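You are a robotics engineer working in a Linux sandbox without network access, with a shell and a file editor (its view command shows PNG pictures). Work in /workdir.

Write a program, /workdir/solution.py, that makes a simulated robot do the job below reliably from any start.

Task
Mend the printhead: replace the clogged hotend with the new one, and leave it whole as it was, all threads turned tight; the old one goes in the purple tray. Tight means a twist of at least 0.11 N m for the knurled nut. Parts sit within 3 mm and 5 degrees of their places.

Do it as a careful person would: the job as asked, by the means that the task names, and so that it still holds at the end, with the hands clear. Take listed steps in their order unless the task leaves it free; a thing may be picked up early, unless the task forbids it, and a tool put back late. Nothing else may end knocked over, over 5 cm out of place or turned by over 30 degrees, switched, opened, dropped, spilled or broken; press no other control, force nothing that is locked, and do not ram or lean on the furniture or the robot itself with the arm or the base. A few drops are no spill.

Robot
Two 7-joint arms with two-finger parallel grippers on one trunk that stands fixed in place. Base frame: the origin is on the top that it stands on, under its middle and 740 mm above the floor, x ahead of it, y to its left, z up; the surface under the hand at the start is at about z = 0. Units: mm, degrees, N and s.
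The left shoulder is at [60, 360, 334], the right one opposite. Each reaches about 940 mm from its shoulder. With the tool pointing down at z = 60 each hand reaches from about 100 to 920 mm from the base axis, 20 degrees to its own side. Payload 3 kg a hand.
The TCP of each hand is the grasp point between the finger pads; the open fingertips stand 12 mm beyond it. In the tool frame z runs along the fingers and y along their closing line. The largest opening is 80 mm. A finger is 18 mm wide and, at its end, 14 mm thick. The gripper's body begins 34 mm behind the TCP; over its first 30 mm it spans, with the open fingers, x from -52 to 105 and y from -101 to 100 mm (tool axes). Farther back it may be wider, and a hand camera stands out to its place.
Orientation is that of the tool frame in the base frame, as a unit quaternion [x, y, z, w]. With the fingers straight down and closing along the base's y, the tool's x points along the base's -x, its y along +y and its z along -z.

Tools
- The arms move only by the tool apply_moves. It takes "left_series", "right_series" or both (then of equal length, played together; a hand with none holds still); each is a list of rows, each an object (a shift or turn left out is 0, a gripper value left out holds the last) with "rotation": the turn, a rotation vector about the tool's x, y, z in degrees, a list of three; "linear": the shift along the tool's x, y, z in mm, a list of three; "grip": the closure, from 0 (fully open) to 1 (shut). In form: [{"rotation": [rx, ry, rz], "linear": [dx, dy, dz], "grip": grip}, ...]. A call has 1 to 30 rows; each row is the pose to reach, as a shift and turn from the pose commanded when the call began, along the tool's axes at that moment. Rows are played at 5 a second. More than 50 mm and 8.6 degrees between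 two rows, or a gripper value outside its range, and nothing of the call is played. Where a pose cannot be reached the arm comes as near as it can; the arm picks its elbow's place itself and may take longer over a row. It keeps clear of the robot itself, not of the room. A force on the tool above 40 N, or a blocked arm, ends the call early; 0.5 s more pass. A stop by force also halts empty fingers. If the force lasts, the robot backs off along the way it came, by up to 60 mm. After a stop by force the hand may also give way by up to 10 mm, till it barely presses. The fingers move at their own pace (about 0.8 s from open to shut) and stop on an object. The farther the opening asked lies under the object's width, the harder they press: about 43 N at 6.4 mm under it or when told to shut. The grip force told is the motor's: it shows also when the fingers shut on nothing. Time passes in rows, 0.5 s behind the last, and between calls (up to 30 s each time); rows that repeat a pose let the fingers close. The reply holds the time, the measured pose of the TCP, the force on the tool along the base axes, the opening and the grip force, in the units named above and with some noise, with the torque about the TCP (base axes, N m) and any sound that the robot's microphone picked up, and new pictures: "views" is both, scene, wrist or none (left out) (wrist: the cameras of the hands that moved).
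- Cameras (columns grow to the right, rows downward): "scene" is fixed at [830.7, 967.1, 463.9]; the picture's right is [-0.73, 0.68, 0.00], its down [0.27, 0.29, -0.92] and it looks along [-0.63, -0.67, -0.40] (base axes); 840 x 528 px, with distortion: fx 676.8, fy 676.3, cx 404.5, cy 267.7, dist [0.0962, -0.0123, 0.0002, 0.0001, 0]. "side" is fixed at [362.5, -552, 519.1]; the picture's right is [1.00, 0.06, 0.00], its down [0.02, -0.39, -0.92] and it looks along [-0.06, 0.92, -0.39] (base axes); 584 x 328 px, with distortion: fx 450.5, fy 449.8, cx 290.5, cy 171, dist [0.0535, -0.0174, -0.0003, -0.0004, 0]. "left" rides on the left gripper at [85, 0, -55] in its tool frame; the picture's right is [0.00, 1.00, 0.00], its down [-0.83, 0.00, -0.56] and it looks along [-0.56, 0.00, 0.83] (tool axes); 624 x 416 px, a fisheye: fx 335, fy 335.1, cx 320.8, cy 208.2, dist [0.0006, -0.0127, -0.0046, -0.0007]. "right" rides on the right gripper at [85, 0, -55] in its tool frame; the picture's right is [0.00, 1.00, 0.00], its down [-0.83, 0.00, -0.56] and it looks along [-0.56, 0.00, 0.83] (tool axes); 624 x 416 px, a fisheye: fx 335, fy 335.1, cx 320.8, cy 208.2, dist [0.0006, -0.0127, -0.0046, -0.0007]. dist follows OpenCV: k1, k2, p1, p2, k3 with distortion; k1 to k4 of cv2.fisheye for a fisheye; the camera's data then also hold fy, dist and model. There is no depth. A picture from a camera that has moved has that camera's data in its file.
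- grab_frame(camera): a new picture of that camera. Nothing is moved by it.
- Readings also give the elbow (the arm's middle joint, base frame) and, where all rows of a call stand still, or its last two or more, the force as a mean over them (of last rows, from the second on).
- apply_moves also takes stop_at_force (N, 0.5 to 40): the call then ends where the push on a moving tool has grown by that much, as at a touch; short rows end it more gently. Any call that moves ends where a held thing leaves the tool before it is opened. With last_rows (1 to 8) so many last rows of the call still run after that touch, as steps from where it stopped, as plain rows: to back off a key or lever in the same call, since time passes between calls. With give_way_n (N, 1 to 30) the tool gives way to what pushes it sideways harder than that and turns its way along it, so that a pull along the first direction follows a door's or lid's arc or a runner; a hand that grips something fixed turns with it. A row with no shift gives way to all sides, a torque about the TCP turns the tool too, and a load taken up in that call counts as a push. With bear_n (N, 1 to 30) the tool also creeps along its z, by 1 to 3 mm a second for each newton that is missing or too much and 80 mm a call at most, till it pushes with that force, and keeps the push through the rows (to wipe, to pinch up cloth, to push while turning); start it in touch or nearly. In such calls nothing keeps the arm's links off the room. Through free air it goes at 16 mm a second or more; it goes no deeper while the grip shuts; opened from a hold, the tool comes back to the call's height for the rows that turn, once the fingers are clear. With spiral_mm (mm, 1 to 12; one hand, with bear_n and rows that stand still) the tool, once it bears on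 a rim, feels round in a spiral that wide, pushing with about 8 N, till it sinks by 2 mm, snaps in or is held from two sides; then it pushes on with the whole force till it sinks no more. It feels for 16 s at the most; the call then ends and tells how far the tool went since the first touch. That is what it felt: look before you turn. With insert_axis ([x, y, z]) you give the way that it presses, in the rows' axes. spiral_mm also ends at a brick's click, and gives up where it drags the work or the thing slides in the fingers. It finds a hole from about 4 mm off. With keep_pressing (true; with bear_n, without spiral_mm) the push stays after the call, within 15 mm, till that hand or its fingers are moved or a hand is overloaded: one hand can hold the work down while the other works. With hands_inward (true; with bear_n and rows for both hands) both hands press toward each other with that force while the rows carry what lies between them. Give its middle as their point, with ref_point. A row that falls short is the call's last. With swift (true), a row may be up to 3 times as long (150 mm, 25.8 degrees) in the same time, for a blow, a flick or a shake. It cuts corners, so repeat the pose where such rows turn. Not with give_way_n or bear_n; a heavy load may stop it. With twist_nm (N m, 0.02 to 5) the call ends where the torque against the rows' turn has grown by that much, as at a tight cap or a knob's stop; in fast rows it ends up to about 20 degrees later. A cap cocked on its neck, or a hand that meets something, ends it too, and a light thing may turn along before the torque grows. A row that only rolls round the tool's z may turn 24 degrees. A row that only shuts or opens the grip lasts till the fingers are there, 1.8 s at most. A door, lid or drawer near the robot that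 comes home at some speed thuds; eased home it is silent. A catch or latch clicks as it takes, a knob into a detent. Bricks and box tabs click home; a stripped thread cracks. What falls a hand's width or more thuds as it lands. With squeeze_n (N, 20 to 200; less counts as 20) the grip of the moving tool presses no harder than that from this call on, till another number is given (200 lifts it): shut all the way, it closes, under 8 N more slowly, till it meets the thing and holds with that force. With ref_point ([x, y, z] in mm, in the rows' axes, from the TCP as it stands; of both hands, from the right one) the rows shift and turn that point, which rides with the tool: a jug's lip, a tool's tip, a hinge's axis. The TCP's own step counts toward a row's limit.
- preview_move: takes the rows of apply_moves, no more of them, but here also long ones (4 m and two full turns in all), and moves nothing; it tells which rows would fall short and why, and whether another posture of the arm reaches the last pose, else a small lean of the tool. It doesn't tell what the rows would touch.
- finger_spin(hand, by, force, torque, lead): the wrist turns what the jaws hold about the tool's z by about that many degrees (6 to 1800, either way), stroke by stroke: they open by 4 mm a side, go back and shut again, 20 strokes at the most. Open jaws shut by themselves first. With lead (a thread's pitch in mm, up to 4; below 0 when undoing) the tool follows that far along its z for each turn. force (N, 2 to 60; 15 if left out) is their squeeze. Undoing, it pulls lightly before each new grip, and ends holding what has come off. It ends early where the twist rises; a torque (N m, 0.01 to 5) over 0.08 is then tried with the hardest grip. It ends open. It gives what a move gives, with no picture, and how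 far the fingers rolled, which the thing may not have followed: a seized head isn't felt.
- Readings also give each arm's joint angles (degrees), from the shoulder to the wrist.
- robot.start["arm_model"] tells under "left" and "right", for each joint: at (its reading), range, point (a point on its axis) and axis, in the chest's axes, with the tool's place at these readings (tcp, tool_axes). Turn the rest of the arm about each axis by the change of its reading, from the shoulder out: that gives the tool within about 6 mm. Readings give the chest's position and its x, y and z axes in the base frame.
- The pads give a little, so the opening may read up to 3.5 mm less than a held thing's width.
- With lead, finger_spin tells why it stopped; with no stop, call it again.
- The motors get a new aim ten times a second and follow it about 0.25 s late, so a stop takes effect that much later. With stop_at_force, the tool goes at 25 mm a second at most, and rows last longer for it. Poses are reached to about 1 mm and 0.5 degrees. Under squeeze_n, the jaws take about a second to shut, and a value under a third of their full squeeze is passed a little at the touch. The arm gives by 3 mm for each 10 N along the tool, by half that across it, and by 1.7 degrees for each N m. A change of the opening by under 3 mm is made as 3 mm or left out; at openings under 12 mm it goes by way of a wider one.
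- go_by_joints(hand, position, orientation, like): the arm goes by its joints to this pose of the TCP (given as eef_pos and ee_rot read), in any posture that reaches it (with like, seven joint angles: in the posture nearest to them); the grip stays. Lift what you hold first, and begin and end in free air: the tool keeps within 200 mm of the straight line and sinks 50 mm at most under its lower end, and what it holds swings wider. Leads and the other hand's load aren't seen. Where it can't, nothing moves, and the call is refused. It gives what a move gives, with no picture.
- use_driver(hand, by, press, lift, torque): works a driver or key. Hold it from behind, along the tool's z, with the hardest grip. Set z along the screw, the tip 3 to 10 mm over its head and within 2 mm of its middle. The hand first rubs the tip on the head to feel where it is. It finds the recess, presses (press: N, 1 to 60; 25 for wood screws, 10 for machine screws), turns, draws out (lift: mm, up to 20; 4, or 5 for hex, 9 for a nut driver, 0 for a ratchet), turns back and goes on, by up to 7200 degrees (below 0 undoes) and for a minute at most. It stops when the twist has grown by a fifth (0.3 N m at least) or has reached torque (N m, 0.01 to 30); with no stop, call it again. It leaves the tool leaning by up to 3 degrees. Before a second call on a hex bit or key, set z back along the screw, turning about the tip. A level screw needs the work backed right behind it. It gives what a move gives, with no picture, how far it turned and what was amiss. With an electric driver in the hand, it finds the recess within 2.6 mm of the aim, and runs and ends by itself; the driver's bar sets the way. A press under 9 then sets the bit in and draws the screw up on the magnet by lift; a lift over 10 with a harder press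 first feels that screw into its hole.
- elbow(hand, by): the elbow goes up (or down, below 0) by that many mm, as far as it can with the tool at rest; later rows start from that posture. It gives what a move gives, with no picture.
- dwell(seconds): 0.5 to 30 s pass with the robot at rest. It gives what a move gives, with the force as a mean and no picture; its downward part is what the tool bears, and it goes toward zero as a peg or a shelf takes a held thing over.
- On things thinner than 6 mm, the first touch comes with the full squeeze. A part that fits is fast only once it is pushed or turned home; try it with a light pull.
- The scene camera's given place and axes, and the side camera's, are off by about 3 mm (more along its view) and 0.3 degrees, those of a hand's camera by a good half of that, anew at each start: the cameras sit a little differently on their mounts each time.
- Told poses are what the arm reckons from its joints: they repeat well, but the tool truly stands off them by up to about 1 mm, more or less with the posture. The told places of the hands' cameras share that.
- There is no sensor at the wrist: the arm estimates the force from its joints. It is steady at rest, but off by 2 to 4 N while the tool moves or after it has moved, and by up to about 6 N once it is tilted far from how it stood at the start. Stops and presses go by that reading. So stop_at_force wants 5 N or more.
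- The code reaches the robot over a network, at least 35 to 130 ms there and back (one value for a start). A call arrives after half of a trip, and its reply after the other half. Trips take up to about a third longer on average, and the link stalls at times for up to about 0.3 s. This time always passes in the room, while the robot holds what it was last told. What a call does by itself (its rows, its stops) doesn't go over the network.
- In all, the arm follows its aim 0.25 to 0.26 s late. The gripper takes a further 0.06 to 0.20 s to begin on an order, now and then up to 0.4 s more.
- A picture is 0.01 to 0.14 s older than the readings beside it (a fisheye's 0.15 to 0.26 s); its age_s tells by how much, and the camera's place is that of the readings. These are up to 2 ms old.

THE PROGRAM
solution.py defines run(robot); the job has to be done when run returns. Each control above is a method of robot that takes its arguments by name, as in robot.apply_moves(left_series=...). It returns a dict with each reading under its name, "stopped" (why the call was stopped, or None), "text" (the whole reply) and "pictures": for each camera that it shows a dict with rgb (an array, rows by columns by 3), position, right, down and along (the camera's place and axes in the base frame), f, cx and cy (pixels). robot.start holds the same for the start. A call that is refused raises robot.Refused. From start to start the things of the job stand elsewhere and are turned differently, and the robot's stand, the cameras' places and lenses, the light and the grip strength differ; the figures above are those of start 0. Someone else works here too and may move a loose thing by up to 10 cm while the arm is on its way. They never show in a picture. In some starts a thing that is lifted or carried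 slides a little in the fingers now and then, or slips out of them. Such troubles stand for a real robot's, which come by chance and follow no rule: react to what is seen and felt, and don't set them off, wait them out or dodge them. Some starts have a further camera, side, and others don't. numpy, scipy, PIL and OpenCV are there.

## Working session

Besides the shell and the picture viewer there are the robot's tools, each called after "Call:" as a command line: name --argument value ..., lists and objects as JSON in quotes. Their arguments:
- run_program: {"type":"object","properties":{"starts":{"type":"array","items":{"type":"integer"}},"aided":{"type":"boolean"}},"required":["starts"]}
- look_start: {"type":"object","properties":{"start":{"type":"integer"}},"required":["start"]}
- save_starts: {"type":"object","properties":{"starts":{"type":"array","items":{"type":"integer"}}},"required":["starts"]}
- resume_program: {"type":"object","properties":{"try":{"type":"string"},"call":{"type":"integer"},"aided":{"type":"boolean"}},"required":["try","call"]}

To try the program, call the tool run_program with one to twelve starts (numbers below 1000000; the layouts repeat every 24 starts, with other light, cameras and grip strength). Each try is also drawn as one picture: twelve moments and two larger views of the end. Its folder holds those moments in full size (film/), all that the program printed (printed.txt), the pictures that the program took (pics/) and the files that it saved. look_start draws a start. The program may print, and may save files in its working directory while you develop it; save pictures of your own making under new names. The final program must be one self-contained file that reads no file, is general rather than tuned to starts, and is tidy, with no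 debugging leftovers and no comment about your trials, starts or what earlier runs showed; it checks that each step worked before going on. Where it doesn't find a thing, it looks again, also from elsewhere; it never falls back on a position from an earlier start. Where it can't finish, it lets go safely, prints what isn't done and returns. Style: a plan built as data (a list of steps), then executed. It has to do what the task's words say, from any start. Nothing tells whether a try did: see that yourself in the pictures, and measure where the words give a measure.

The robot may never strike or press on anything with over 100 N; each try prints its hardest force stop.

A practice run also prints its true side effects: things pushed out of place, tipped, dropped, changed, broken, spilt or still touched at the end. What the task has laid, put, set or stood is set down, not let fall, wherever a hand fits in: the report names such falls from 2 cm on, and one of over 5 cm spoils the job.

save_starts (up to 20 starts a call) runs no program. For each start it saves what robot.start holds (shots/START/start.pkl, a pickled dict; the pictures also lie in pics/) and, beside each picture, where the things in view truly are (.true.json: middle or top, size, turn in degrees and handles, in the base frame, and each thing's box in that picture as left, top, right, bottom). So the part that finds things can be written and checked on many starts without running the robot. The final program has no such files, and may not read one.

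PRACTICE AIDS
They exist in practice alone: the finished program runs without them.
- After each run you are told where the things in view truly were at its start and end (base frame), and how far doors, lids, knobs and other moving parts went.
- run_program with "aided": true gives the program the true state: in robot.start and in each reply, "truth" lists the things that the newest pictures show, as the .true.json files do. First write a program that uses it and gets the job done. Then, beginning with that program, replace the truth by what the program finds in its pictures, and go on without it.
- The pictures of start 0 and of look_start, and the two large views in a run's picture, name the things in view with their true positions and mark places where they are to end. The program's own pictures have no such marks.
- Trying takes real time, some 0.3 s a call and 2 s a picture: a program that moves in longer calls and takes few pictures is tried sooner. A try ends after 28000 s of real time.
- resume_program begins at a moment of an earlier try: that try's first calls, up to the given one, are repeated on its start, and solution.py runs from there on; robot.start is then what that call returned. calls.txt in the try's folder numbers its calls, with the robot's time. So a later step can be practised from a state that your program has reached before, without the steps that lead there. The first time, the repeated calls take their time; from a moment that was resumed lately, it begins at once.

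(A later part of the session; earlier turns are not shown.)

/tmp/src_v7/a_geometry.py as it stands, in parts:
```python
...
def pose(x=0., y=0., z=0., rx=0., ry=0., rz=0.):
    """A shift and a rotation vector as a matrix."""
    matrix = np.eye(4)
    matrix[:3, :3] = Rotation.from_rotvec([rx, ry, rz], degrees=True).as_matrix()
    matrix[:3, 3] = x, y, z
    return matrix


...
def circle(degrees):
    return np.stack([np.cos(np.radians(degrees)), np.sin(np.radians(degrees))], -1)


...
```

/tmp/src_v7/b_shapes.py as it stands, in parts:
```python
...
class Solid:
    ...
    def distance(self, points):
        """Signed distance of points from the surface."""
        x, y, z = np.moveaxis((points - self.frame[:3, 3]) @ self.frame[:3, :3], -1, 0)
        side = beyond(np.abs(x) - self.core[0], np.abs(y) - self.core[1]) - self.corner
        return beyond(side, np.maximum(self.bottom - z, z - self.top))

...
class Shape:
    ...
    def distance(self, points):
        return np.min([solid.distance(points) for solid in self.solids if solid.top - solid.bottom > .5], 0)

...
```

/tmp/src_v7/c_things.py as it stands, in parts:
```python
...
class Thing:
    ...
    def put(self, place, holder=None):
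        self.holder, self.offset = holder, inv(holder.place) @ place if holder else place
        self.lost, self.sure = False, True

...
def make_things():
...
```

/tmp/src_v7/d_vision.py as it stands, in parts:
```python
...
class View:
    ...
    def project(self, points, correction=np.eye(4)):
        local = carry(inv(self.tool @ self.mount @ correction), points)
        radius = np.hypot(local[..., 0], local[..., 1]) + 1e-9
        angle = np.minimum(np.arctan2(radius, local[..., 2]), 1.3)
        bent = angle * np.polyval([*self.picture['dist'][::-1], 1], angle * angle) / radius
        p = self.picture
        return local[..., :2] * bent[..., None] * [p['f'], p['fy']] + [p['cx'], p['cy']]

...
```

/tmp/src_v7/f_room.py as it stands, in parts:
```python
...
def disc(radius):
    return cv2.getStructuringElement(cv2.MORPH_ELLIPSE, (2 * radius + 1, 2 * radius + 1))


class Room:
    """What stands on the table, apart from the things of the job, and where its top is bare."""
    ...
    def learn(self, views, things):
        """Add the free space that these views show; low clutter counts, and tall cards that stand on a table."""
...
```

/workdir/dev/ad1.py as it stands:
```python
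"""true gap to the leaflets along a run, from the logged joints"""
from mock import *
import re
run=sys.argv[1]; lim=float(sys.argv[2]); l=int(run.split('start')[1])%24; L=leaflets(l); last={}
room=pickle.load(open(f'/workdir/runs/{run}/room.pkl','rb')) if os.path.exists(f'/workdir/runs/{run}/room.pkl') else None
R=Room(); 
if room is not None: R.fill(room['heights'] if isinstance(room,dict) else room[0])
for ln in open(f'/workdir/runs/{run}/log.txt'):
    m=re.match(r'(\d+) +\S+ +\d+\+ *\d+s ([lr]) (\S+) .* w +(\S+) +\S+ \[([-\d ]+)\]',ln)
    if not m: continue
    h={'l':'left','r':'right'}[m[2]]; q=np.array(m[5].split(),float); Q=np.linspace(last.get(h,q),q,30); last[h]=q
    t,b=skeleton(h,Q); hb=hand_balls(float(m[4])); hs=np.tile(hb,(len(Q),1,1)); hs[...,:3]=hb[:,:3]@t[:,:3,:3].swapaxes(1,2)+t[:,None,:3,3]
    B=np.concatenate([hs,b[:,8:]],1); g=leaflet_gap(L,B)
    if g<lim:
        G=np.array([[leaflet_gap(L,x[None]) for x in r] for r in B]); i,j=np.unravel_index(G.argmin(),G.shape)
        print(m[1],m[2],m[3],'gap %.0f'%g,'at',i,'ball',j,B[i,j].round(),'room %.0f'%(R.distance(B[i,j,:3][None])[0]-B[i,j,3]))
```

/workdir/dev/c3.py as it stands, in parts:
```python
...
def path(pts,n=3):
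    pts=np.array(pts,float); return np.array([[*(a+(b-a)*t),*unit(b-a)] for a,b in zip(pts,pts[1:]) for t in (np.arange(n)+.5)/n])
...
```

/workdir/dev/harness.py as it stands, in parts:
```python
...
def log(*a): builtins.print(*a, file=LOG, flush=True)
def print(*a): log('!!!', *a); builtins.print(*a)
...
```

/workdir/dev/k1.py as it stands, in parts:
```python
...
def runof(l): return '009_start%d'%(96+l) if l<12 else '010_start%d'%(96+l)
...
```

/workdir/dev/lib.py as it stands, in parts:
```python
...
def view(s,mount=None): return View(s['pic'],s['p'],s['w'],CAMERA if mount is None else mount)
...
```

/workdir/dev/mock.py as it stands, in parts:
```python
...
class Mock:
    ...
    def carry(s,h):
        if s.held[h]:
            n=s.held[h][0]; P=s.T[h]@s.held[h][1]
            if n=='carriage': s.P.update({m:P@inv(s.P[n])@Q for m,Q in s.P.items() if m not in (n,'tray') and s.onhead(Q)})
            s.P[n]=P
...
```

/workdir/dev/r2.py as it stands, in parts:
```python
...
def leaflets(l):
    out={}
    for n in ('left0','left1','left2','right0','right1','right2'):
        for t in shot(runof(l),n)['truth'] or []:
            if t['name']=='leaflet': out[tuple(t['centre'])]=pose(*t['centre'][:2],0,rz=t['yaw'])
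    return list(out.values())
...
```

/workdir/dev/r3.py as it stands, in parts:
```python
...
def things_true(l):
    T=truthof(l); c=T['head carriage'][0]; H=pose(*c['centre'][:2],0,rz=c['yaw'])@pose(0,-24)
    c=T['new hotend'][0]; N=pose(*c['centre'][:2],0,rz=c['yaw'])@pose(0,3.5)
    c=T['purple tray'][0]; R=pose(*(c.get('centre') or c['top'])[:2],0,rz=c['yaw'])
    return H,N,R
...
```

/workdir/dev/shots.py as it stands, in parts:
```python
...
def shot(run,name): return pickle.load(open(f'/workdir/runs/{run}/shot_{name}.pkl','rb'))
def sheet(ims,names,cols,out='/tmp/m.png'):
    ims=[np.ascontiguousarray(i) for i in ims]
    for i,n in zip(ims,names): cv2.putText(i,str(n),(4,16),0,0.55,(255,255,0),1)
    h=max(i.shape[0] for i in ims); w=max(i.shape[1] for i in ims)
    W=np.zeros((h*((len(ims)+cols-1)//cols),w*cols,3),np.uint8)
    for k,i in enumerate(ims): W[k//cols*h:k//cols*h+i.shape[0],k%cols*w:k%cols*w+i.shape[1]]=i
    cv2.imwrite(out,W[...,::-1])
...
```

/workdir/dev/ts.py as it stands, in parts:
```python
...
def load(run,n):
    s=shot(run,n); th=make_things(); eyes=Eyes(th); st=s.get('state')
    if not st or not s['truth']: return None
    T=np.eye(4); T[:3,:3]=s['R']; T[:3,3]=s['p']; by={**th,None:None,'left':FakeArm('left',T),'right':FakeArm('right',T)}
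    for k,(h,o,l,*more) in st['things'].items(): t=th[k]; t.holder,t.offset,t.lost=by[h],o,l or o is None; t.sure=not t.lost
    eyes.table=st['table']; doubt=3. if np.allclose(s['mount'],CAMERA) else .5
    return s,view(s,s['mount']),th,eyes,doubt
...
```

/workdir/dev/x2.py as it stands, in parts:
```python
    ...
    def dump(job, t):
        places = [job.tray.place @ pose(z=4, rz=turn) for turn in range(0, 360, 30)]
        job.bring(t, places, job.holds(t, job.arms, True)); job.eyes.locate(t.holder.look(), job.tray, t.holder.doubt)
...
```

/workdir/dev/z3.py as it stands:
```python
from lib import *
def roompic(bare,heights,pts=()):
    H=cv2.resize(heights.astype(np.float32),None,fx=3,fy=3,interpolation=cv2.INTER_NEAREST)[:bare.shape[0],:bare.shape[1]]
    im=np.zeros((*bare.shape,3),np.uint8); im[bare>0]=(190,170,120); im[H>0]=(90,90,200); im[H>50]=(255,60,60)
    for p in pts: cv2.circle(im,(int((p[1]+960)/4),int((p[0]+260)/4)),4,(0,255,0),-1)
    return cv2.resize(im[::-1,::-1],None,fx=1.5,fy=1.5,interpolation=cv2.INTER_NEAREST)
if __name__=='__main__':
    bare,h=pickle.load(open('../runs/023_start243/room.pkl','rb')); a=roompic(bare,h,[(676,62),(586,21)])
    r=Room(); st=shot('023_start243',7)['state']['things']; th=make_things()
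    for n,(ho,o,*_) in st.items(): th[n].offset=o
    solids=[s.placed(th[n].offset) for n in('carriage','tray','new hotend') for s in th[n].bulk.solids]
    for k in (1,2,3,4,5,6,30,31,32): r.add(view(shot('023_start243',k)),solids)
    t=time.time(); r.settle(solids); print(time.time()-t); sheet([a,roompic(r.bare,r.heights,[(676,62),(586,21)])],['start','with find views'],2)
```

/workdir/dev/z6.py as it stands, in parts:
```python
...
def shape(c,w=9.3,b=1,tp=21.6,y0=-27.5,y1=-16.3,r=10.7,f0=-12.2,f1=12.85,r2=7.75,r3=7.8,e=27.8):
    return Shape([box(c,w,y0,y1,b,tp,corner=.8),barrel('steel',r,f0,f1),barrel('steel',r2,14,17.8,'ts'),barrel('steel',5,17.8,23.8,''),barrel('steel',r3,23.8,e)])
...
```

```bash
cd /workdir/dev; grep -E "^13[3-9] |REFUSED" ../runs/025_start270/log.txt | head -12 | cut -c1-200; grep -n "dq\[" ../runs/025_start270/log.txt | wc -l; sed -n 1,62p harness.py
```

```text
133 327.6  0+11s r feel<unseat<take_off [275.2 293.9 117.5] n6 e[ 0.1 -0.3  0.3] F [ 0  2 -1] w 49.1 19.5 [ 68  39   4  94  -4  47 -56]
135 328.6  0+ 3s r rise<unseat<take_off [274.8 293.7 154.8] n2 e[-0.   0.1  0.2] F [ 0  0 -1] w 49.1 19.5 [ 68  36   5  94  -4  51 -56]
136 336.1  6+19s r go<swing<travel [213.2  44.  147.3] e[0.1 0.6 0.2] F [ 1  2 -5] w 49.1 19.6 [ 73  10  -2 133  -6  60 -69]
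137 338.0  0+ 7s r go<swing<travel [ 347.  -162.6  154.4] e[-0.1 -0.3 -0.6] F [0 1 0] w 49.1 19.5 [ 37 -14  -3 165  -2  28 -95]
139 338.8  0+ 2s r move<lower<set_down [ 347.  -161.9  154.6] n1 e[-0.4 -0.2  0.4] F [0 1 0] w 49.1 19.9 [ 37 -14  -3 165  -2  28 -95]
   REFUSED go<swing<travel [-10. -15. -11. 143. -49.  41. -23.] it found no way there; nothing moved
   REFUSED go<swing<travel [-21.  -8.  -9. 148. -78.  22. -27.] it found no way there; nothing moved
   REFUSED go<swing<travel [-29.  -4.  -8. 152. -99.   7. -30.] it found no way there; nothing moved
   REFUSED go<swing<travel [  5. -24. -13. 135.  -6.  70. -18.] it found no way there; nothing moved
   REFUSED go<swing<travel [ -9. -17.  -9. 141. -41.  47. -22.] it found no way there; nothing moved
   REFUSED go<swing<travel [-18. -12.  -7. 145. -64.  31. -24.] it found no way there; nothing moved
21


# ======== development harness
import os, pickle, time, traceback, builtins
np.set_printoptions(precision=2, suppress=True, linewidth=220)
LOG = open('log.txt', 'a')
def log(*a): builtins.print(*a, file=LOG, flush=True)
def print(*a): log('!!!', *a); builtins.print(*a)
TRUE = {'carriage': ('head carriage', 24), 'new hotend': ('new hotend', -3.5), 'old hotend': ('clogged hotend', -3.5), 'clamp': ('neck clamp', 0), 'duct': ('cooling duct', -9),
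        'shroud': ('fan shroud', 0), 'fan': ('head fan', 0), 'grille': ('fan grille', 0), 'rear nut': ('knurled nut', 0), 'front nut': ('knurled nut', 0), 'tray': ('purple tray', 0)}
class Spy:
    def __init__(s, robot):
        s.r, s.Refused, s.start, s.n, s.t, s.truth, s.job, s.pic, s.last = robot, robot.Refused, robot.start, 0, time.time(), [], None, 0, robot.start
    def __getattr__(s, name):
        def call(**k):
            t0 = time.time(); cpu = t0 - s.t
            hand = k.get('hand') or k.get('camera') or [a for a in k if a.endswith('series')][0][:-7]
            who = '<'.join([f.name for f in traceback.extract_stack()[:-1] if f.name not in ('play', '<genexpr>', 'run', 'perform', '<module>')][:-4:-1])
            try: rep = getattr(s.r, name)(**k)
            except s.Refused as e:
                log('   REFUSED', who, np.round(k.get('like', [])), str(e)[:300]); s.t = time.time(); raise
            s.n += 1; s.t = time.time()
            if name == 'preview_move':
                if 'fall short' in rep['text']: log('   PREVIEW', who, len(k[hand + '_series']), rep['text'][:400].replace('\n', ' '))
                return rep
            arm = s.job.arms[hand == 'right']
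            if name == 'grab_frame':
                s.pic += 1; s.truth = rep.get('truth') or []
                pickle.dump(dict(pic=rep['pictures'][hand], p=arm.place[:3, 3], R=arm.place[:3, :3], w=arm.opening, q=arm.joints, truth=rep.get('truth'), mount=arm.mount, state=state(s.job)), open('shot_%d.pkl' % s.pic, 'wb'))
                log('      pic', s.pic, who); return rep
            s.last = rep
            extra = [l[:200] for l in rep['text'].split('\n') if not l.startswith(('left_', 'right_', 'chest', 'clock', 'hardest', 'stops so', 'right joints', 'left joints'))]
            q = np.array(rep[hand + '_joint angles']); T = pose(*rep[hand + '_eef_pos']); T[:3, :3] = Rotation.from_quat(rep[hand + '_ee_rot']).as_matrix()
            if name == 'apply_moves': r = k[hand + '_series']; m = motion(arm.aim @ pose(*r[-1]['linear'], *r[-1]['rotation']), T); more = 'n%d e%s' % (len(r), m[:3].round(1)) + (' rot%s' % m[3:].round(1) if norm(m[3:]) > 1 else '')
            elif name == 'go_by_joints': d = q - k['like']; more = 'e%s' % (T[:3, 3] - k['position']).round(1) + (' dq%s' % d.round() if np.abs(d).max() > 3 else '')
            else: more = ''
            log('%3d %5.1f %2.0f+%2.0fs %s %s' % (s.n, rep['clock'], cpu, s.t - t0, hand[0], who), T[:3, 3].round(1), more, 'F', np.round(rep[hand + '_contact_force']).astype(int), 'w', rep[hand + '_grip_width'], rep[hand + '_grip_force'], q.round().astype(int), *extra)
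            return rep
        return call
def state(job):
    name = lambda h: None if h is None else getattr(h, 'name', None) or h.hand
    return dict(things={n: (name(t.holder), t.offset, t.lost, t.fallen, [k for k, x in enumerate(t.sides) if x is t.side], t.sure, t.origin) for n, t in job.things.items()}, table=job.eyes.table, home=job.home, team=[a.hand for a in job.team], worker=name(job.worker),
                arms={a.hand: (a.mount, a.doubt, a.aim, a.hover, name(a.load), a.awkward) for a in job.arms})
def restore(job, st, room=None):
    by = {**job.things, **{a.hand: a for a in job.arms}, None: None}
    for n, (h, o, l, *more) in st['things'].items():
        t = job.things[n]; t.holder, t.offset, t.lost = by[h], o, l
        if more: t.fallen = more[0]; t.lay(t.sides[(more[1] or [0])[0]])
        t.sure, t.origin = more[2:4] if len(more) > 2 else (True, None)
    job.home = st.get('home')
    job.eyes.table, job.team, job.worker = st['table'], [by[h] for h in st['team']], by[st['worker']]
    for h, v in st['arms'].items(): a = by[h]; a.mount, a.doubt, a.aim, a.hover, load, a.awkward = v; a.load = by[load]
    if room: job.planner.room.bare = room[0]; job.planner.room.inland = room[2] if len(room) > 2 else ndimage.distance_transform_edt(ndimage.binary_fill_holes(cv2.morphologyEx((room[0] > 8).astype(np.uint8), cv2.MORPH_CLOSE, disc(20)))) * 4; job.planner.room.fill(room[1])
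def vs_truth(thing, place):
    name, off = TRUE[thing.name]; c = carry(place, [0, off, 0])
    ts = [t for t in SPY.truth if t['name'] == name and 'centre' in t]
    if not ts: return ''
    t = min(ts, key=lambda t: norm(c[:2] - t['centre'][:2]))
    return 'true d%s dz %.1f dyaw %.1f tilt %s' % ((c[:2] - t['centre'][:2]).round(1), place[2, 3] - t['foot_top_z'][0], wrap(yaw_of(place) - t['yaw'], thing.period or 1e-9), t['tilt'])
_match, _sightings, _calibrate = Eyes.match, Eyes.sightings, Eyes.calibrate
def match(self, view, thing, guess, spans, slack, shape=None):
    q, place = _match(self, view, thing, guess, spans, slack, shape)
```

```bash
cd /workdir/dev; sed -i "s/room\['heights'\] if isinstance(room,dict) else room\[0\]/room[1]/" ad1.py; python3 ad1.py 025_start270 22; for r in 025_start271 025_start278 025_start281; do echo $r; python3 ad1.py $r 18; done; cat ab2.py | head -40
```

```text
137 r go<swing<travel gap -26 at 18 ball 8 [382.  -8. 223.  28.] room 49
025_start271
025_start278
025_start281
from r3 import *
from z3 import roompic
ims=[]
for l in (0,3,6,9,14,16,19,22):
    r=room_of(l); im=roompic(r.bare,r.heights); I=cv2.resize(r.inland[::-1,::-1],None,fx=1.5,fy=1.5)
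    im[(I>0)&(I<7)]=(0,255,0); im[(I>77)&(I<83)]=(255,255,255); ims.append(cv2.resize(im,None,fx=.66,fy=.66,interpolation=cv2.INTER_AREA))
sheet(ims,(0,3,6,9,14,16,19,22),4)
```

```bash
cd /workdir/dev; cat z3.py | head -30; cat r3.py | head -40
```

```text
from lib import *
def roompic(bare,heights,pts=()):
    H=cv2.resize(heights.astype(np.float32),None,fx=3,fy=3,interpolation=cv2.INTER_NEAREST)[:bare.shape[0],:bare.shape[1]]
    im=np.zeros((*bare.shape,3),np.uint8); im[bare>0]=(190,170,120); im[H>0]=(90,90,200); im[H>50]=(255,60,60)
    for p in pts: cv2.circle(im,(int((p[1]+960)/4),int((p[0]+260)/4)),4,(0,255,0),-1)
    return cv2.resize(im[::-1,::-1],None,fx=1.5,fy=1.5,interpolation=cv2.INTER_NEAREST)
if __name__=='__main__':
    bare,h=pickle.load(open('../runs/023_start243/room.pkl','rb')); a=roompic(bare,h,[(676,62),(586,21)])
    r=Room(); st=shot('023_start243',7)['state']['things']; th=make_things()
    for n,(ho,o,*_) in st.items(): th[n].offset=o
    solids=[s.placed(th[n].offset) for n in('carriage','tray','new hotend') for s in th[n].bulk.solids]
    for k in (1,2,3,4,5,6,30,31,32): r.add(view(shot('023_start243',k)),solids)
    t=time.time(); r.settle(solids); print(time.time()-t); sheet([a,roompic(r.bare,r.heights,[(676,62),(586,21)])],['start','with find views'],2)
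from r2 import *
import kin
def things_true(l):
    T=truthof(l); c=T['head carriage'][0]; H=pose(*c['centre'][:2],0,rz=c['yaw'])@pose(0,-24)
    c=T['new hotend'][0]; N=pose(*c['centre'][:2],0,rz=c['yaw'])@pose(0,3.5)
    c=T['purple tray'][0]; R=pose(*(c.get('centre') or c['top'])[:2],0,rz=c['yaw'])
    return H,N,R
def room_of(l):
    H,N,R=things_true(l); room=Room()
    solids=[box(None,58,-54,102,0,13).placed(H),box(None,31,-45,92,0,66).placed(H),box(None,29,-29,29,0,104).placed(H),box(None,11,-35,28,0,22).placed(N),box(None,70,-55,55,0,28,corner=12).placed(R)]
    th=make_things(); [th[n].put(P) for n,P in zip(('carriage','new hotend','tray'),(H,N,R))]
    room.learn([view(shot(runof(l),n)) for n in ('left0','left1','left2','right0','right1','right2')],th.values()); return room
if __name__=='__main__':
    T=kin.down(30,20); P=pose(400,100,100); P[:3,:3]=T
    for h in ('left','right'):
        Q=postures(h,P); t,b=skeleton(h,Q); print(len(Q),np.abs(t-P).max())
    ims=[]
    for l in range(24):
        t=time.time(); room=room_of(l); dt=time.time()-t
        im=cv2.applyColorMap((room.heights/280*255).astype(np.uint8),cv2.COLORMAP_TURBO)[...,::-1]; im=cv2.resize(im,None,fx=3,fy=3,interpolation=0).copy()
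        im[room.bare>40]=(150,120,60)
        px=lambda p: np.rint((p[...,:2]-room.LOW[:2])/4).astype(np.int32)[...,::-1]
        H,N,R=things_true(l)
        for L in leaflets(l): cv2.polylines(im,[px(carry(L,[[-210,-96,0],[210,-96,0],[210,96,0],[-210,96,0]]))],True,(255,255,255))
        cv2.polylines(im,[px(carry(H,[[-58,-54,0],[58,-54,0],[58,102,0],[-58,102,0]]))],True,(0,255,0)); cv2.circle(im,px(H[:3,3]).tolist(),34,(0,255,0))
        cv2.circle(im,px(N[:3,3]).tolist(),6,(255,0,0),-1); cv2.circle(im,px(R[:3,3]).tolist(),14,(255,0,255))
        for y in (-360,0,360): cv2.circle(im,px(np.array([60*(y!=0),y,0])).tolist(),16,(255,255,255),2)
        ims.append(im[::-1,::-1]); 
    print(dt)
    sheet(ims[:12],range(12),4,'/tmp/m.png'); sheet(ims[12:],range(12,24),4,'/tmp/m2.png')
```

```bash
cd /workdir/dev; cat > ad2.py <<'EOF'
"""room model against the true leaflets, on all surveys that exist"""
from r3 import *
def surveys():
    out=[]
    for d in sorted(glob.glob('/workdir/runs/0[12]*_start*')):
        run=d.split('/')[-1]
        if os.path.exists(d+'/log.txt') and len([l for l in open(d+'/log.txt') if 'look<survey<look_round' in l and 'pic' in l])>=6 and os.path.exists(d+'/shot_6.pkl'): out.append((run,list(range(1,7))))
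    return out+[(runof(l),['left0','left1','left2','right0','right1','right2']) for l in range(24)]
def build(run,names):
    l=int(run.split('start')[1])%24; H,N,R=things_true(l); room=Room(); th=make_things(); [th[n].put(P) for n,P in zip(('carriage','new hotend','tray'),(H,N,R))]
    V=[view(shot(run,n)) for n in names]; room.learn(V,th.values()); return l,room,V
def skin(L):
    x=np.linspace(-210,210,22); t=np.linspace(0,1,12)
    return carry(L,[[a,-96+146*b,265*b] for a in x for b in t])
def picture(l,room):
    im=cv2.applyColorMap((room.heights/280*255).astype(np.uint8),cv2.COLORMAP_TURBO)[...,::-1]; im=cv2.resize(im,None,fx=3,fy=3,interpolation=0).copy()
    im[room.bare>40]=(150,120,60); px=lambda p: np.rint((p[...,:2]-room.LOW[:2])/4).astype(np.int32)[...,::-1]
    for L in leaflets(l): cv2.polylines(im,[px(carry(L,[[-210,-96,0],[210,-96,0],[210,96,0],[-210,96,0],[-210,-96,0],[-210,50,0],[210,50,0],[210,-96,0]]))],True,(255,255,255))
    return im[::-1,::-1]
if __name__=='__main__':
    for run,names in surveys():
        l,room,V=build(run,names); out=[]
        for L in leaflets(l):
            P=skin(L); near=np.minimum(norm(P[:,:2]-[60,360],axis=1),norm(P[:,:2]-[60,-360],axis=1))<800; d=np.where(near,room.distance(P),-9)
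            out.append('%.0f at %s n>25 %d'%(d.max(),P[d.argmax()].round(),(d>25).sum()))
        print(run,l,out,flush=True)
EOF
pkill -f mock.py; python3 ad2.py | cut -c1-150 | sed 's/\. / /g; s/\.\]/]/g'
```

```text
015_start120 0 ['16 at [678 329  72] n>25 0', '218 at [-130 -987  265] n>25 176', '21 at [793 -50 265] n>25 0']
015_start122 2 ['15 at [517 201 265] n>25 0', '18 at [ 556 -940   96] n>25 0']
015_start124 4 ['29 at [ 164 -436  265] n>25 2', '256 at [ -22 -609  265] n>25 207', '23 at [ 168 -432  265] n>25 0']
015_start127 7 ['17 at [488  69 265] n>25 0', '227 at [-130 -987  265] n>25 177', '22 at [793 -50 265] n>25 0']
015_start132 12 ['15 at [403  51 265] n>25 0', '38 at [-130 -987  265] n>25 2', '34 at [793 -50 265] n>25 1']
015_start137 17 ['17 at [589 101 265] n>25 0', '23 at [ 556 -960   96] n>25 0']
015_start139 19 ['7 at [499  66 265] n>25 0', '38 at [-130 -987  265] n>25 2', '21 at [793 -50 265] n>25 0']
015_start140 20 []
017_start145 1 ['12 at [ 189 -257  265] n>25 0']
017_start148 4 ['29 at [ 164 -436  265] n>25 2', '256 at [ -22 -609  265] n>25 207', '23 at [ 168 -432  265] n>25 0']
017_start149 5 ['17 at [ 178 -296  265] n>25 0']
017_start164 20 []
018_start168 0 ['11 at [685 317  96] n>25 0', '38 at [-130 -987  265] n>25 2', '21 at [793 -50 265] n>25 0']
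018_start170 2 ['15 at [517 201 265] n>25 0', '13 at [ 556 -940   96] n>25 0']
018_start171 3 ['8 at [308 221   0] n>25 0', '38 at [-130 -987  265] n>25 2', '21 at [793 -50 265] n>25 0']
018_start174 6 ['78 at [395 -24 265] n>25 28', '217 at [-130 -987  265] n>25 176', '21 at [793 -50 265] n>25 0']
018_start175 7 ['15 at [504  82 265] n>25 0', '38 at [-130 -987  265] n>25 2', '21 at [793 -50 265] n>25 0']
018_start179 11 ['11 at [395  89 217] n>25 0', '38 at [-130 -987  265] n>25 2', '21 at [793 -50 265] n>25 0']
018_start180 12 ['15 at [403  51 265] n>25 0', '38 at [-130 -987  265] n>25 2', '21 at [793 -50 265] n>25 0']
018_start184 16 ['7 at [617  16 265] n>25 0', '21 at [ 556 -960   96] n>25 0']
018_start185 17 ['22 at [538 518 265] n>25 0', '22 at [ 556 -960   96] n>25 0']
018_start186 18 ['21 at [793 -50 265] n>25 0', '22 at [477  58 265] n>25 0', '50 at [-130 -987  265] n>25 5']
018_start187 19 ['13 at [499  66 265] n>25 0', '38 at [-130 -987  265] n>25 2', '21 at [793 -50 265] n>25 0']
018_start188 20 []
020_start168 0 ['11 at [685 317  96] n>25 0', '38 at [-130 -987  265] n>25 2', '21 at [793 -50 265] n>25 0']
020_start187 19 ['13 at [499  66 265] n>25 0', '38 at [-130 -987  265] n>25 2', '21 at [793 -50 265] n>25 0']
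020_start364 4 ['29 at [ 164 -436  265] n>25 2', '256 at [ -22 -609  265] n>25 207', '23 at [ 168 -432  265] n>25 0']
020_start388 4 ['29 at [ 164 -436  265] n>25 2', '257 at [ -32 -619  241] n>25 207', '23 at [ 168 -432  265] n>25 0']
021_start193 1 ['12 at [ 189 -257  265] n>25 0']
021_start197 5 ['17 at [ 178 -296  265] n>25 0']
021_start200 8 ['23 at [ 245 -328  265] n>25 0', '271 at [ -22 -609  265] n>25 207']
021_start201 9 ['10 at [ 162 -256  265] n>25 0']
022_start216 0 ['17 at [678 329  72] n>25 0', '38 at [-130 -987  265] n>25 2', '21 at [793 -50 265] n>25 0']
022_start218 2 ['23 at [517 201 265] n>25 0', '14 at [ 556 -940   96] n>25 0']
022_start219 3 ['7 at [380 227  72] n>25 0', '50 at [-130 -987  265] n>25 5', '21 at [793 -50 265] n>25 0']
022_start235 19 ['56 at [453 -23 265] n>25 10', '82 at [-130 -987  265] n>25 62', '21 at [793 -50 265] n>25 0']
023_start240 0 ['16 at [678 329  72] n>25 0', '218 at [-130 -987  265] n>25 176', '21 at [793 -50 265] n>25 0']
023_start242 2 ['15 at [517 201 265] n>25 0', '15 at [ 556 -940   96] n>25 0']
023_start243 3 ['8 at [325 200  48] n>25 0', '38 at [-130 -987  265] n>25 2', '21 at [793 -50 265] n>25 0']
023_start259 19 ['81 at [453 -23 265] n>25 28', '38 at [-130 -987  265] n>25 2', '21 at [793 -50 265] n>25 0']
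024_start240 0 ['16 at [678 329  72] n>25 0', '217 at [-130 -987  265] n>25 176', '21 at [793 -50 265] n>25 0']
024_start243 3 ['8 at [308 221   0] n>25 0', '38 at [-130 -987  265] n>25 2', '21 at [793 -50 265] n>25 0']
024_start246 6 ['29 at [459  24 265] n>25 1', '38 at [-130 -987  265] n>25 4', '19 at [793 -50 265] n>25 0']
024_start249 9 ['13 at [ 569 -436    0] n>25 0']
025_start270 6 ['86 at [395 -24 265] n>25 24', '218 at [-130 -987  265] n>25 176', '21 at [793 -50 265] n>25 0']
025_start271 7 ['24 at [504  82 265] n>25 0', '38 at [-130 -987  265] n>25 2', '21 at [793 -50 265] n>25 0']
025_start278 14 ['40 at [ 145 -423  265] n>25 5', '23 at [ 446 -438    0] n>25 0']
025_start281 17 ['17 at [589 101 265] n>25 0', '20 at [ 556 -960   96] n>25 0']
009_start96 0 ['16 at [678 329  72] n>25 0', '50 at [-130 -987  265] n>25 5', '34 at [793 -50 265] n>25 1']
009_start97 1 ['12 at [ 189 -257  265] n>25 0']
009_start98 2 ['17 at [517 201 265] n>25 0', '15 at [ 556 -940   96] n>25 0']
009_start99 3 ['5 at [664 449  72] n>25 0', '218 at [-130 -987  265] n>25 152', '21 at [793 -50 265] n>25 0']
009_start100 4 ['26 at [ 179 -448  265] n>25 1', '256 at [ -22 -609  265] n>25 207', '20 at [ 184 -444  265] n>25 0']
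009_start101 5 ['17 at [ 178 -296  265] n>25 0']
009_start102 6 ['30 at [459  24 265] n>25 1', '38 at [-130 -987  265] n>25 2', '34 at [793 -50 265] n>25 1']
009_start103 7 ['24 at [504  82 265] n>25 0', '38 at [-130 -987  265] n>25 2', '21 at [793 -50 265] n>25 0']
009_start104 8 ['17 at [ 245 -328  265] n>25 0', '271 at [ -22 -609  265] n>25 207']
009_start105 9 ['10 at [ 162 -256  265] n>25 0']
009_start106 10 ['56 at [ 148 -459  265] n>25 13', '240 at [ -32 -619  241] n>25 207']
009_start107 11 ['21 at [408  65 265] n>25 0', '218 at [-130 -987  265] n>25 176', '21 at [793 -50 265] n>25 0']
010_start108 12 ['15 at [403  51 265] n>25 0', '38 at [-130 -987  265] n>25 2', '19 at [793 -50 265] n>25 0']
010_start109 13 ['13 at [ 184 -268  265] n>25 0']
010_start110 14 ['51 at [ 145 -423  265] n>25 7', '25 at [ 171 -381  265] n>25 0']
010_start111 15 ['31 at [ 213 -421  265] n>25 1', '250 at [ -32 -619  241] n>25 207']
010_start112 16 ['36 at [617  16 265] n>25 1', '22 at [ 556 -960   96] n>25 0']
010_start113 17 ['16 at [538 518 265] n>25 0', '21 at [ 556 -960   96] n>25 0']
010_start114 18 ['19 at [793 -50 265] n>25 0', '20 at [477  58 265] n>25 0', '38 at [-130 -987  265] n>25 2']
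010_start115 19 ['13 at [462  -5 265] n>25 0', '50 at [-130 -987  265] n>25 5', '21 at [793 -50 265] n>25 0']
010_start116 20 []
010_start117 21 ['17 at [ 191 -322  265] n>25 0']
010_start118 22 ['45 at [ 165 -462  265] n>25 10', '252 at [ -32 -619  241] n>25 207']
010_start119 23 ['31 at [ 233 -404  265] n>25 1', '271 at [ -22 -609  265] n>25 207']
```

```bash
cd /workdir/dev; cat > ad3.py <<'EOF'
from ad2 import *
run=sys.argv[1]; names=dict(surveys())[run]; l,room,V=build(run,names)
P=np.vstack([skin(L) for L in leaflets(l)[:1]]); bad=P[room.distance(P)>25]
idx=((bad-room.LOW)/12).astype(int); idx[:,2]=np.minimum(idx[:,2],room.votes.shape[3]-1)
print(np.c_[bad.round(),room.votes[:,idx[:,0],idx[:,1],idx[:,2]].T].astype(int)[::2].tolist())
ims=[]
for v in V:
    im=gam(v.picture['rgb']).copy()
    red, green, bright = np.moveaxis(cv2.GaussianBlur(v.tones, (0, 0), .8), 2, 0)
    wood = (np.abs(red) < .075) & (green > -.1) & (green < .2) & (bright > -1.1)
    grey = (np.abs(red + .21) < .045) & (np.abs(green + .35) < .065) & (bright > -.45)
    card = (np.abs(red + .11) < .06) & (np.abs(green + .19) < .1) & ((bright > -.35) | (green > -.16))
    wood, grey, card = (cv2.morphologyEx(mask.astype(np.uint8), cv2.MORPH_OPEN, disc(radius)) for mask, radius in ((wood, 2), (grey, 4), (card, 1)))
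    card=cv2.morphologyEx(card, cv2.MORPH_CLOSE, disc(12))
    for m,c in ((wood,(255,255,0)),(grey,(0,255,255)),(card,(255,0,255))): cv2.drawContours(im,cv2.findContours(m,cv2.RETR_LIST,1)[0],-1,c,1)
    for u,w in v.project(bad): cv2.circle(im,(int(u),int(w)),2,(255,0,0),-1)
    ims.append(im[:330])
ims.append(cv2.resize(picture(l,room),(624,330*624//480))[:330])
sheet(ims,range(7),3)
EOF
python3 ad3.py 025_start270
```

```text
[[451, 34, 241, 1, 2, 2], [419, 44, 193, 1, 2, 1], [435, 22, 241, 1, 2, 2], [387, 53, 145, 1, 3, 2], [403, 32, 193, 0, 2, 2], [419, 10, 241, 0, 2, 2], [371, 41, 145, 1, 3, 2], [387, 20, 193, 0, 2, 2], [403, -2, 241, 0, 2, 2], [355, 29, 145, 1, 3, 2], [371, 7, 193, 1, 2, 0], [387, -14, 241, 2, 2, 0]]
```

View /tmp/m.png

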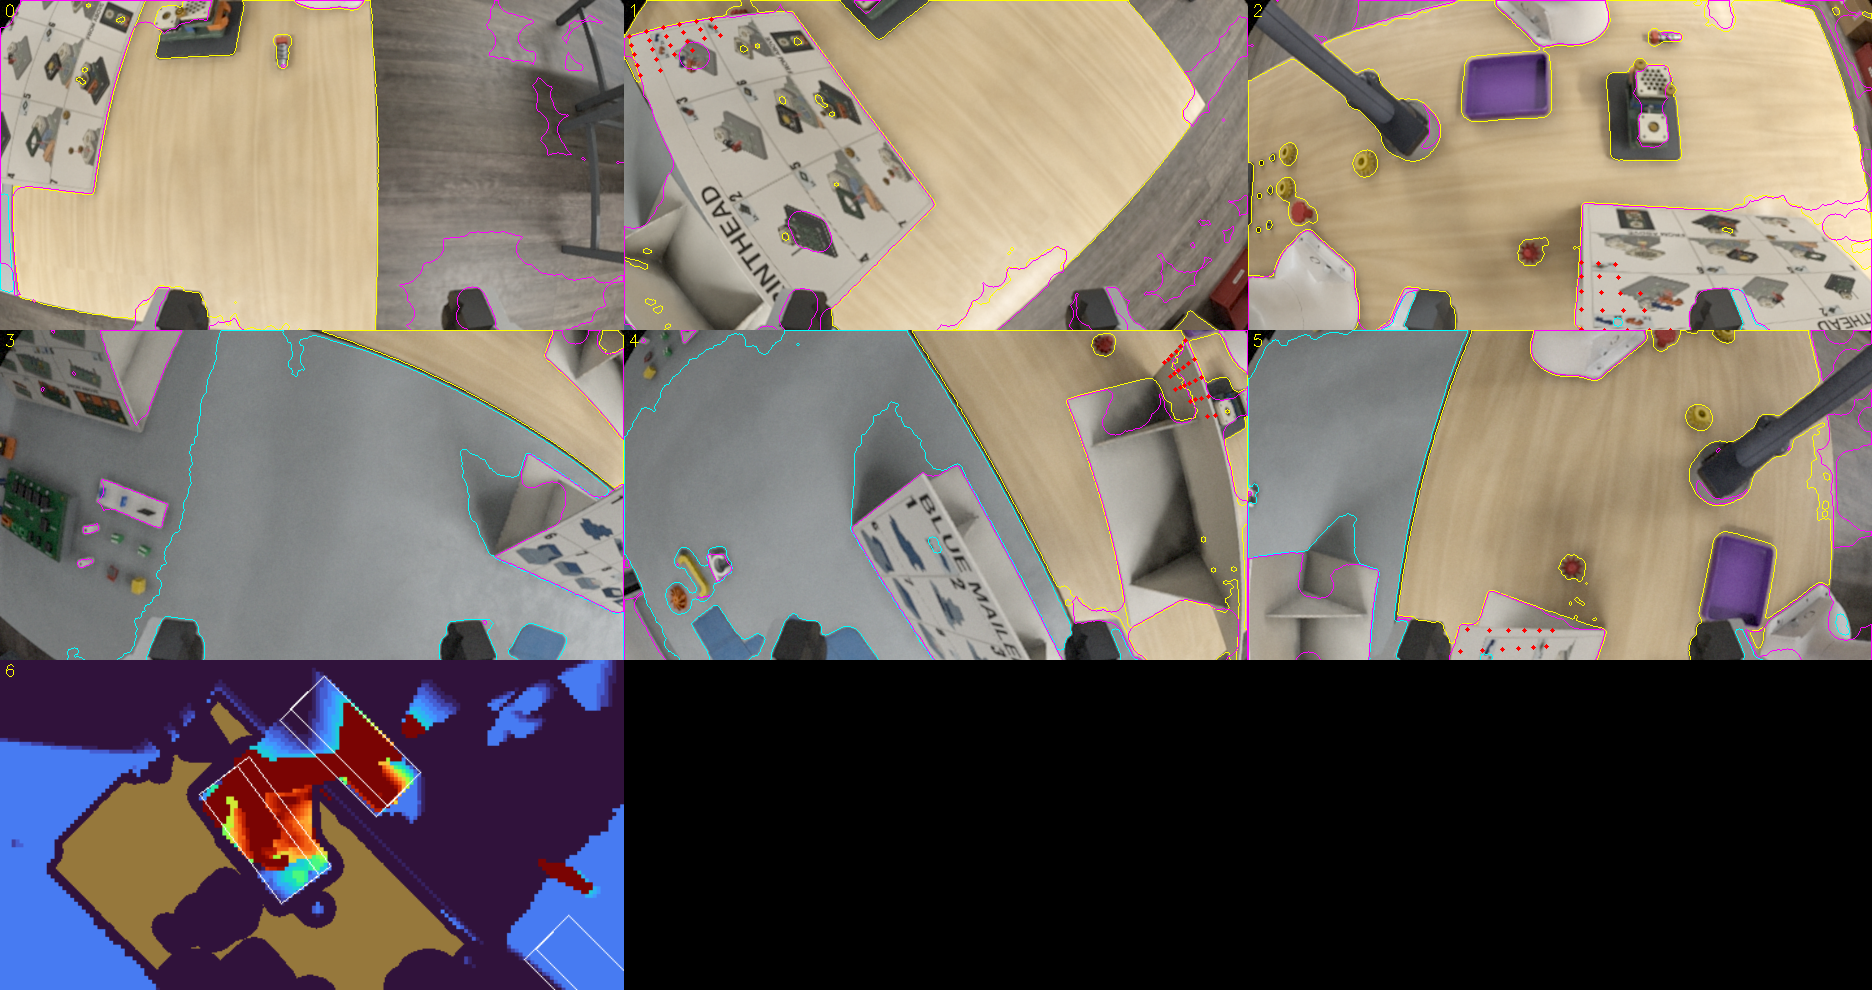

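```bash
cd /workdir/dev; cat > ad4.py <<'EOF'
from ad2 import *
out=[]
for run,names in surveys():
    l,room,V=build(run,names); out.append((run,l,room.votes.astype(np.uint8),room.heights,room.bare.astype(np.float16)))
pickle.dump(out,open('/tmp/votes.pkl','wb'))
EOF
python3 ad4.py; cat > ad5.py <<'EOF'
from ad2 import *
def board(xs,shares,ahead=0): return np.array([(x,-96+146*s-ahead,265*s) for x in xs for s in shares])
def easels(self):
    empty,looks,cards=self.votes
    card=(empty==0)&(cards>.55*looks); free=empty>0
    shares=np.linspace(.05,.95,7); along=np.linspace(-200,200,11)
    inside=np.r_[board(along,shares),board((-200,200),shares),[(x,y,5) for x in along for y in (0,85)]]
    outside=np.r_[board((-228,228),shares),board((-228,228),shares,-14),board(along[::2],shares[:3],24),[(x,114,5) for x in along[::2]],[(x,y,5) for x in (-228,228) for y in (-40,20,80)]]
    def share(layers,points):
        layers=np.pad(layers,((24,24),(24,24),(0,0))); n,m=self.heights.shape
        return sum(layers[i:i+n,j:j+m,k].astype(np.float32) for i,j,k in np.rint(points/12+[24,24,-.5]).astype(int))/len(points)
    yaws=np.arange(0,360,3)
    ev=card*1.-free*WF
    S=np.array([share(ev,carry(pose(rz=y),inside))+WO*share(free,carry(pose(rz=y),outside)) for y in yaws])
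    found=[]
    for _ in range(4):
        k,i,j=np.unravel_index(S.argmax(),S.shape); P=pose(*self.voxels[i,j,0,:2],rz=yaws[k]); found.append((S[k,i,j],P))
        S[:,norm(self.voxels[:,:,0,:2]-P[:2,3],axis=-1)<200]=-9
    return found
WF,WO=float(sys.argv[1]),float(sys.argv[2])
room=Room()
for run,l,votes,h,b in pickle.load(open('/tmp/votes.pkl','rb'))[int(sys.argv[3])::int(sys.argv[4])]:
    room.votes=votes.astype(np.float32); t=time.time(); F=easels(room); out=[]
    for s,P in F:
        e=min([(norm(skin(L)[:,None]-skin(P)[None],axis=2).min(1).max(),k) for k,L in enumerate(leaflets(l))],default=(999,-1))
        out.append('%.2f (%d,%d) err %d'%(s,*P[:2,3],e[0]))
    print(run[:3],l,' | '.join(out),'%.1fs'%(time.time()-t),flush=True)
EOF
python3 ad5.py 1 1 0 3
```

```text
015 0 1.22 (526,174) err 176 | 1.09 (718,-30) err 216 | 0.76 (826,-258) err 312 | 0.69 (442,-18) err 332 2.5s
015 7 1.64 (526,162) err 6 | 1.08 (790,-126) err 5 | 0.76 (730,210) err 309 | 0.74 (466,-42) err 350 2.3s
015 19 1.83 (502,186) err 2 | 1.11 (790,-126) err 5 | 1.06 (238,-834) err 200 | 0.78 (502,-30) err 293 2.5s
017 4 1.34 (358,-522) err 5 | 0.85 (394,-726) err 381 | 0.80 (466,714) err 1198 | 0.77 (238,-318) err 282 2.4s
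018 0 1.57 (526,174) err 9 | 1.12 (790,-126) err 5 | 0.89 (706,66) err 232 | 0.84 (154,-798) err 200 2.5s
018 6 1.32 (538,150) err 12 | 1.00 (790,-126) err 14 | 0.92 (142,714) err 728 | 0.77 (238,894) err 737 2.5s
018 12 1.56 (538,210) err 14 | 1.16 (790,-126) err 5 | 0.88 (166,-798) err 187 | 0.85 (754,210) err 333 2.4s
018 18 1.53 (586,198) err 13 | 1.10 (790,-114) err 19 | 0.88 (94,-846) err 175 | 0.79 (790,186) err 327 2.3s
020 0 1.64 (526,174) err 9 | 1.12 (790,-126) err 5 | 0.87 (706,66) err 232 | 0.82 (142,-798) err 181 2.7s
020 4 1.34 (346,-462) err 274 | 1.10 (334,-666) err 326 | 0.82 (190,-822) err 266 | 0.68 (526,-594) err 348 2.4s
021 8 1.48 (382,-498) err 6 | 1.04 (358,-702) err 355 | 0.85 (178,-810) err 252 | 0.84 (298,-306) err 261 2.5s
022 2 1.57 (514,414) err 10 | 1.36 (598,-726) err 4 | 0.86 (850,-666) err 467 | 0.84 (574,606) err 244 2.5s
023 0 1.64 (526,174) err 9 | 1.04 (790,-114) err 19 | 0.82 (706,78) err 242 | 0.78 (10,666) err 628 2.4s
023 19 1.53 (514,186) err 10 | 1.10 (790,-114) err 19 | 0.94 (130,-810) err 188 | 0.90 (94,786) err 681 2.7s
024 6 1.49 (538,138) err 10 | 1.11 (790,-126) err 5 | 0.82 (10,630) err 618 | 0.76 (142,-834) err 165 2.5s
025 7 1.60 (526,162) err 6 | 1.15 (10,690) err 621 | 1.04 (274,-798) err 250 | 0.92 (790,-126) err 16 2.5s
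009 0 1.56 (526,174) err 9 | 1.08 (790,-114) err 19 | 0.90 (166,-786) err 199 | 0.81 (766,162) err 271 2.6s
009 3 1.78 (538,282) err 15 | 0.94 (706,-54) err 224 | 0.78 (-2,642) err 570 | 0.71 (382,150) err 197 2.6s
009 6 1.55 (538,150) err 12 | 1.15 (790,-126) err 5 | 0.89 (142,-798) err 181 | 0.79 (754,150) err 355 2.5s
009 9 1.62 (346,-366) err 8 | 0.73 (190,-234) err 287 | 0.62 (370,-570) err 373 | 0.60 (178,798) err 1217 2.6s
010 12 1.56 (550,222) err 12 | 1.10 (790,-114) err 19 | 0.90 (754,210) err 333 | 0.81 (154,-786) err 193 2.5s
010 15 1.24 (394,-558) err 11 | 1.10 (310,-786) err 311 | 0.79 (118,-846) err 242 | 0.76 (322,-366) err 319 2.5s
010 18 1.56 (586,198) err 13 | 1.13 (790,-126) err 14 | 0.87 (154,-786) err 193 | 0.82 (526,6) err 328 2.5s
010 21 1.61 (382,-426) err 11 | 0.75 (262,-258) err 329 | 0.66 (538,-558) err 210 | 0.63 (118,-834) err 426 2.5s
```

```bash
cd /workdir/dev; cat > ad5.py <<'EOF'
from ad2 import *
def board(xs,shares,ahead=0): return np.array([(x,-96+146*s-ahead,265*s) for x in xs for s in shares])
def easels(self,V):
    empty,looks,cards=self.votes
    card=(empty==0)&(cards>.55*looks); free=empty>0
    shares=np.linspace(.05,.95,7); along=np.linspace(-200,200,9)
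    inside=np.r_[board(along,shares),board((-200,200),shares),[(x,y,5) for x in along for y in (0,85)]]
    outside=np.r_[board((-228,228),shares),board(along[::2],shares,30),[(x,114,5) for x in along[::2]],[(x,y,5) for x in (-228,228) for y in (-40,20,80)]]
    def share(layers,points):
        n,m=self.heights.shape
        return sum(layers[k,i:i+n,j:j+m] for i,j,k in np.rint(points/12+[24,24,-.5]).astype(int))/len(points)
    pad=lambda a: np.pad(np.moveaxis(a,2,0).astype(np.float32),((0,0),(24,24),(24,24))).copy()
    yaws=np.arange(0,360,3)
    if V==0: ev,fr=card*1.-free,free
    if V==1: ev,fr=(cards-2*empty)/(looks+1)*1.5,free
    if V==2: ev,fr=card*.5-free*2,free
    if V==3: ev,fr=(cards*(empty==0)-3*empty)/(looks+1),free
    ev,fr=pad(ev),pad(fr)
    S=np.array([share(ev,carry(pose(rz=y),inside))+share(fr,carry(pose(rz=y),outside)) for y in yaws])
    found=[]
    for _ in range(3):
        k,i,j=np.unravel_index(S.argmax(),S.shape); P=pose(*self.voxels[i,j,0,:2],rz=yaws[k]); found.append((S[k,i,j],P))
        S[:,norm(self.voxels[:,:,0,:2]-P[:2,3],axis=-1)<200]=-9
    return found
room=Room()
for V in map(int,sys.argv[1:]):
  E=[];good=[];bad=[]
  for run,l,votes,h,b in pickle.load(open('/tmp/votes.pkl','rb')):
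    room.votes=votes.astype(np.float32); F=easels(room,V)
    errs=[min([norm(skin(L)[:,None]-skin(P)[None],axis=2).min(1).max() for L in leaflets(l)],default=999) for s,P in F]
    if leaflets(l):
        E.append(errs[0]); good.append(F[0][0])
        if errs[0]>24: print(V,run,l,'err %d score %.2f'%(errs[0],F[0][0]))
    bad+=[s for (s,P),e in zip(F,errs) if e>40]
  print('variant',V,'median %.0f'%np.median(E),'first scores',np.sort(good)[:5],'false',np.sort(bad)[-8:],flush=True)
EOF
python3 ad5.py 0 1 & python3 ad5.py 2 3; wait
```

```text
0 015_start120 0 err 187 score 1.14
0 015_start124 4 err 250 score 1.18
0 017_start148 4 err 240 score 1.22
0 018_start171 3 err 28 score 1.51
0 020_start364 4 err 240 score 1.17
0 025_start270 6 err 186 score 1.22
0 025_start278 14 err 246 score 1.25
0 009_start100 4 err 240 score 1.19
0 009_start106 10 err 237 score 1.19
0 010_start110 14 err 246 score 1.25
0 010_start111 15 err 255 score 1.22
0 010_start118 22 err 255 score 1.24
variant 0 median 11 first scores [1.14 1.17 1.18 1.19 1.19] false [1.19 1.19 1.22 1.22 1.22 1.24 1.25 1.25]
2 009_start107 11 err 175 score 0.76
2 010_start110 14 err 246 score 0.71
variant 2 median 10 first scores [0.67 0.69 0.71 0.71 0.74] false [0.66 0.67 0.67 0.68 0.68 0.68 0.71 0.76]
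variant 1 median 10 first scores [1.09 1.14 1.16 1.16 1.17] false [0.96 0.96 0.97 1.01 1.03 1.05 1.06 1.07]
3 015_start120 0 err 119 score 0.97
variant 3 median 10 first scores [0.84 0.84 0.87 0.88 0.89] false [0.75 0.77 0.8  0.81 0.81 0.82 0.85 0.97]
```

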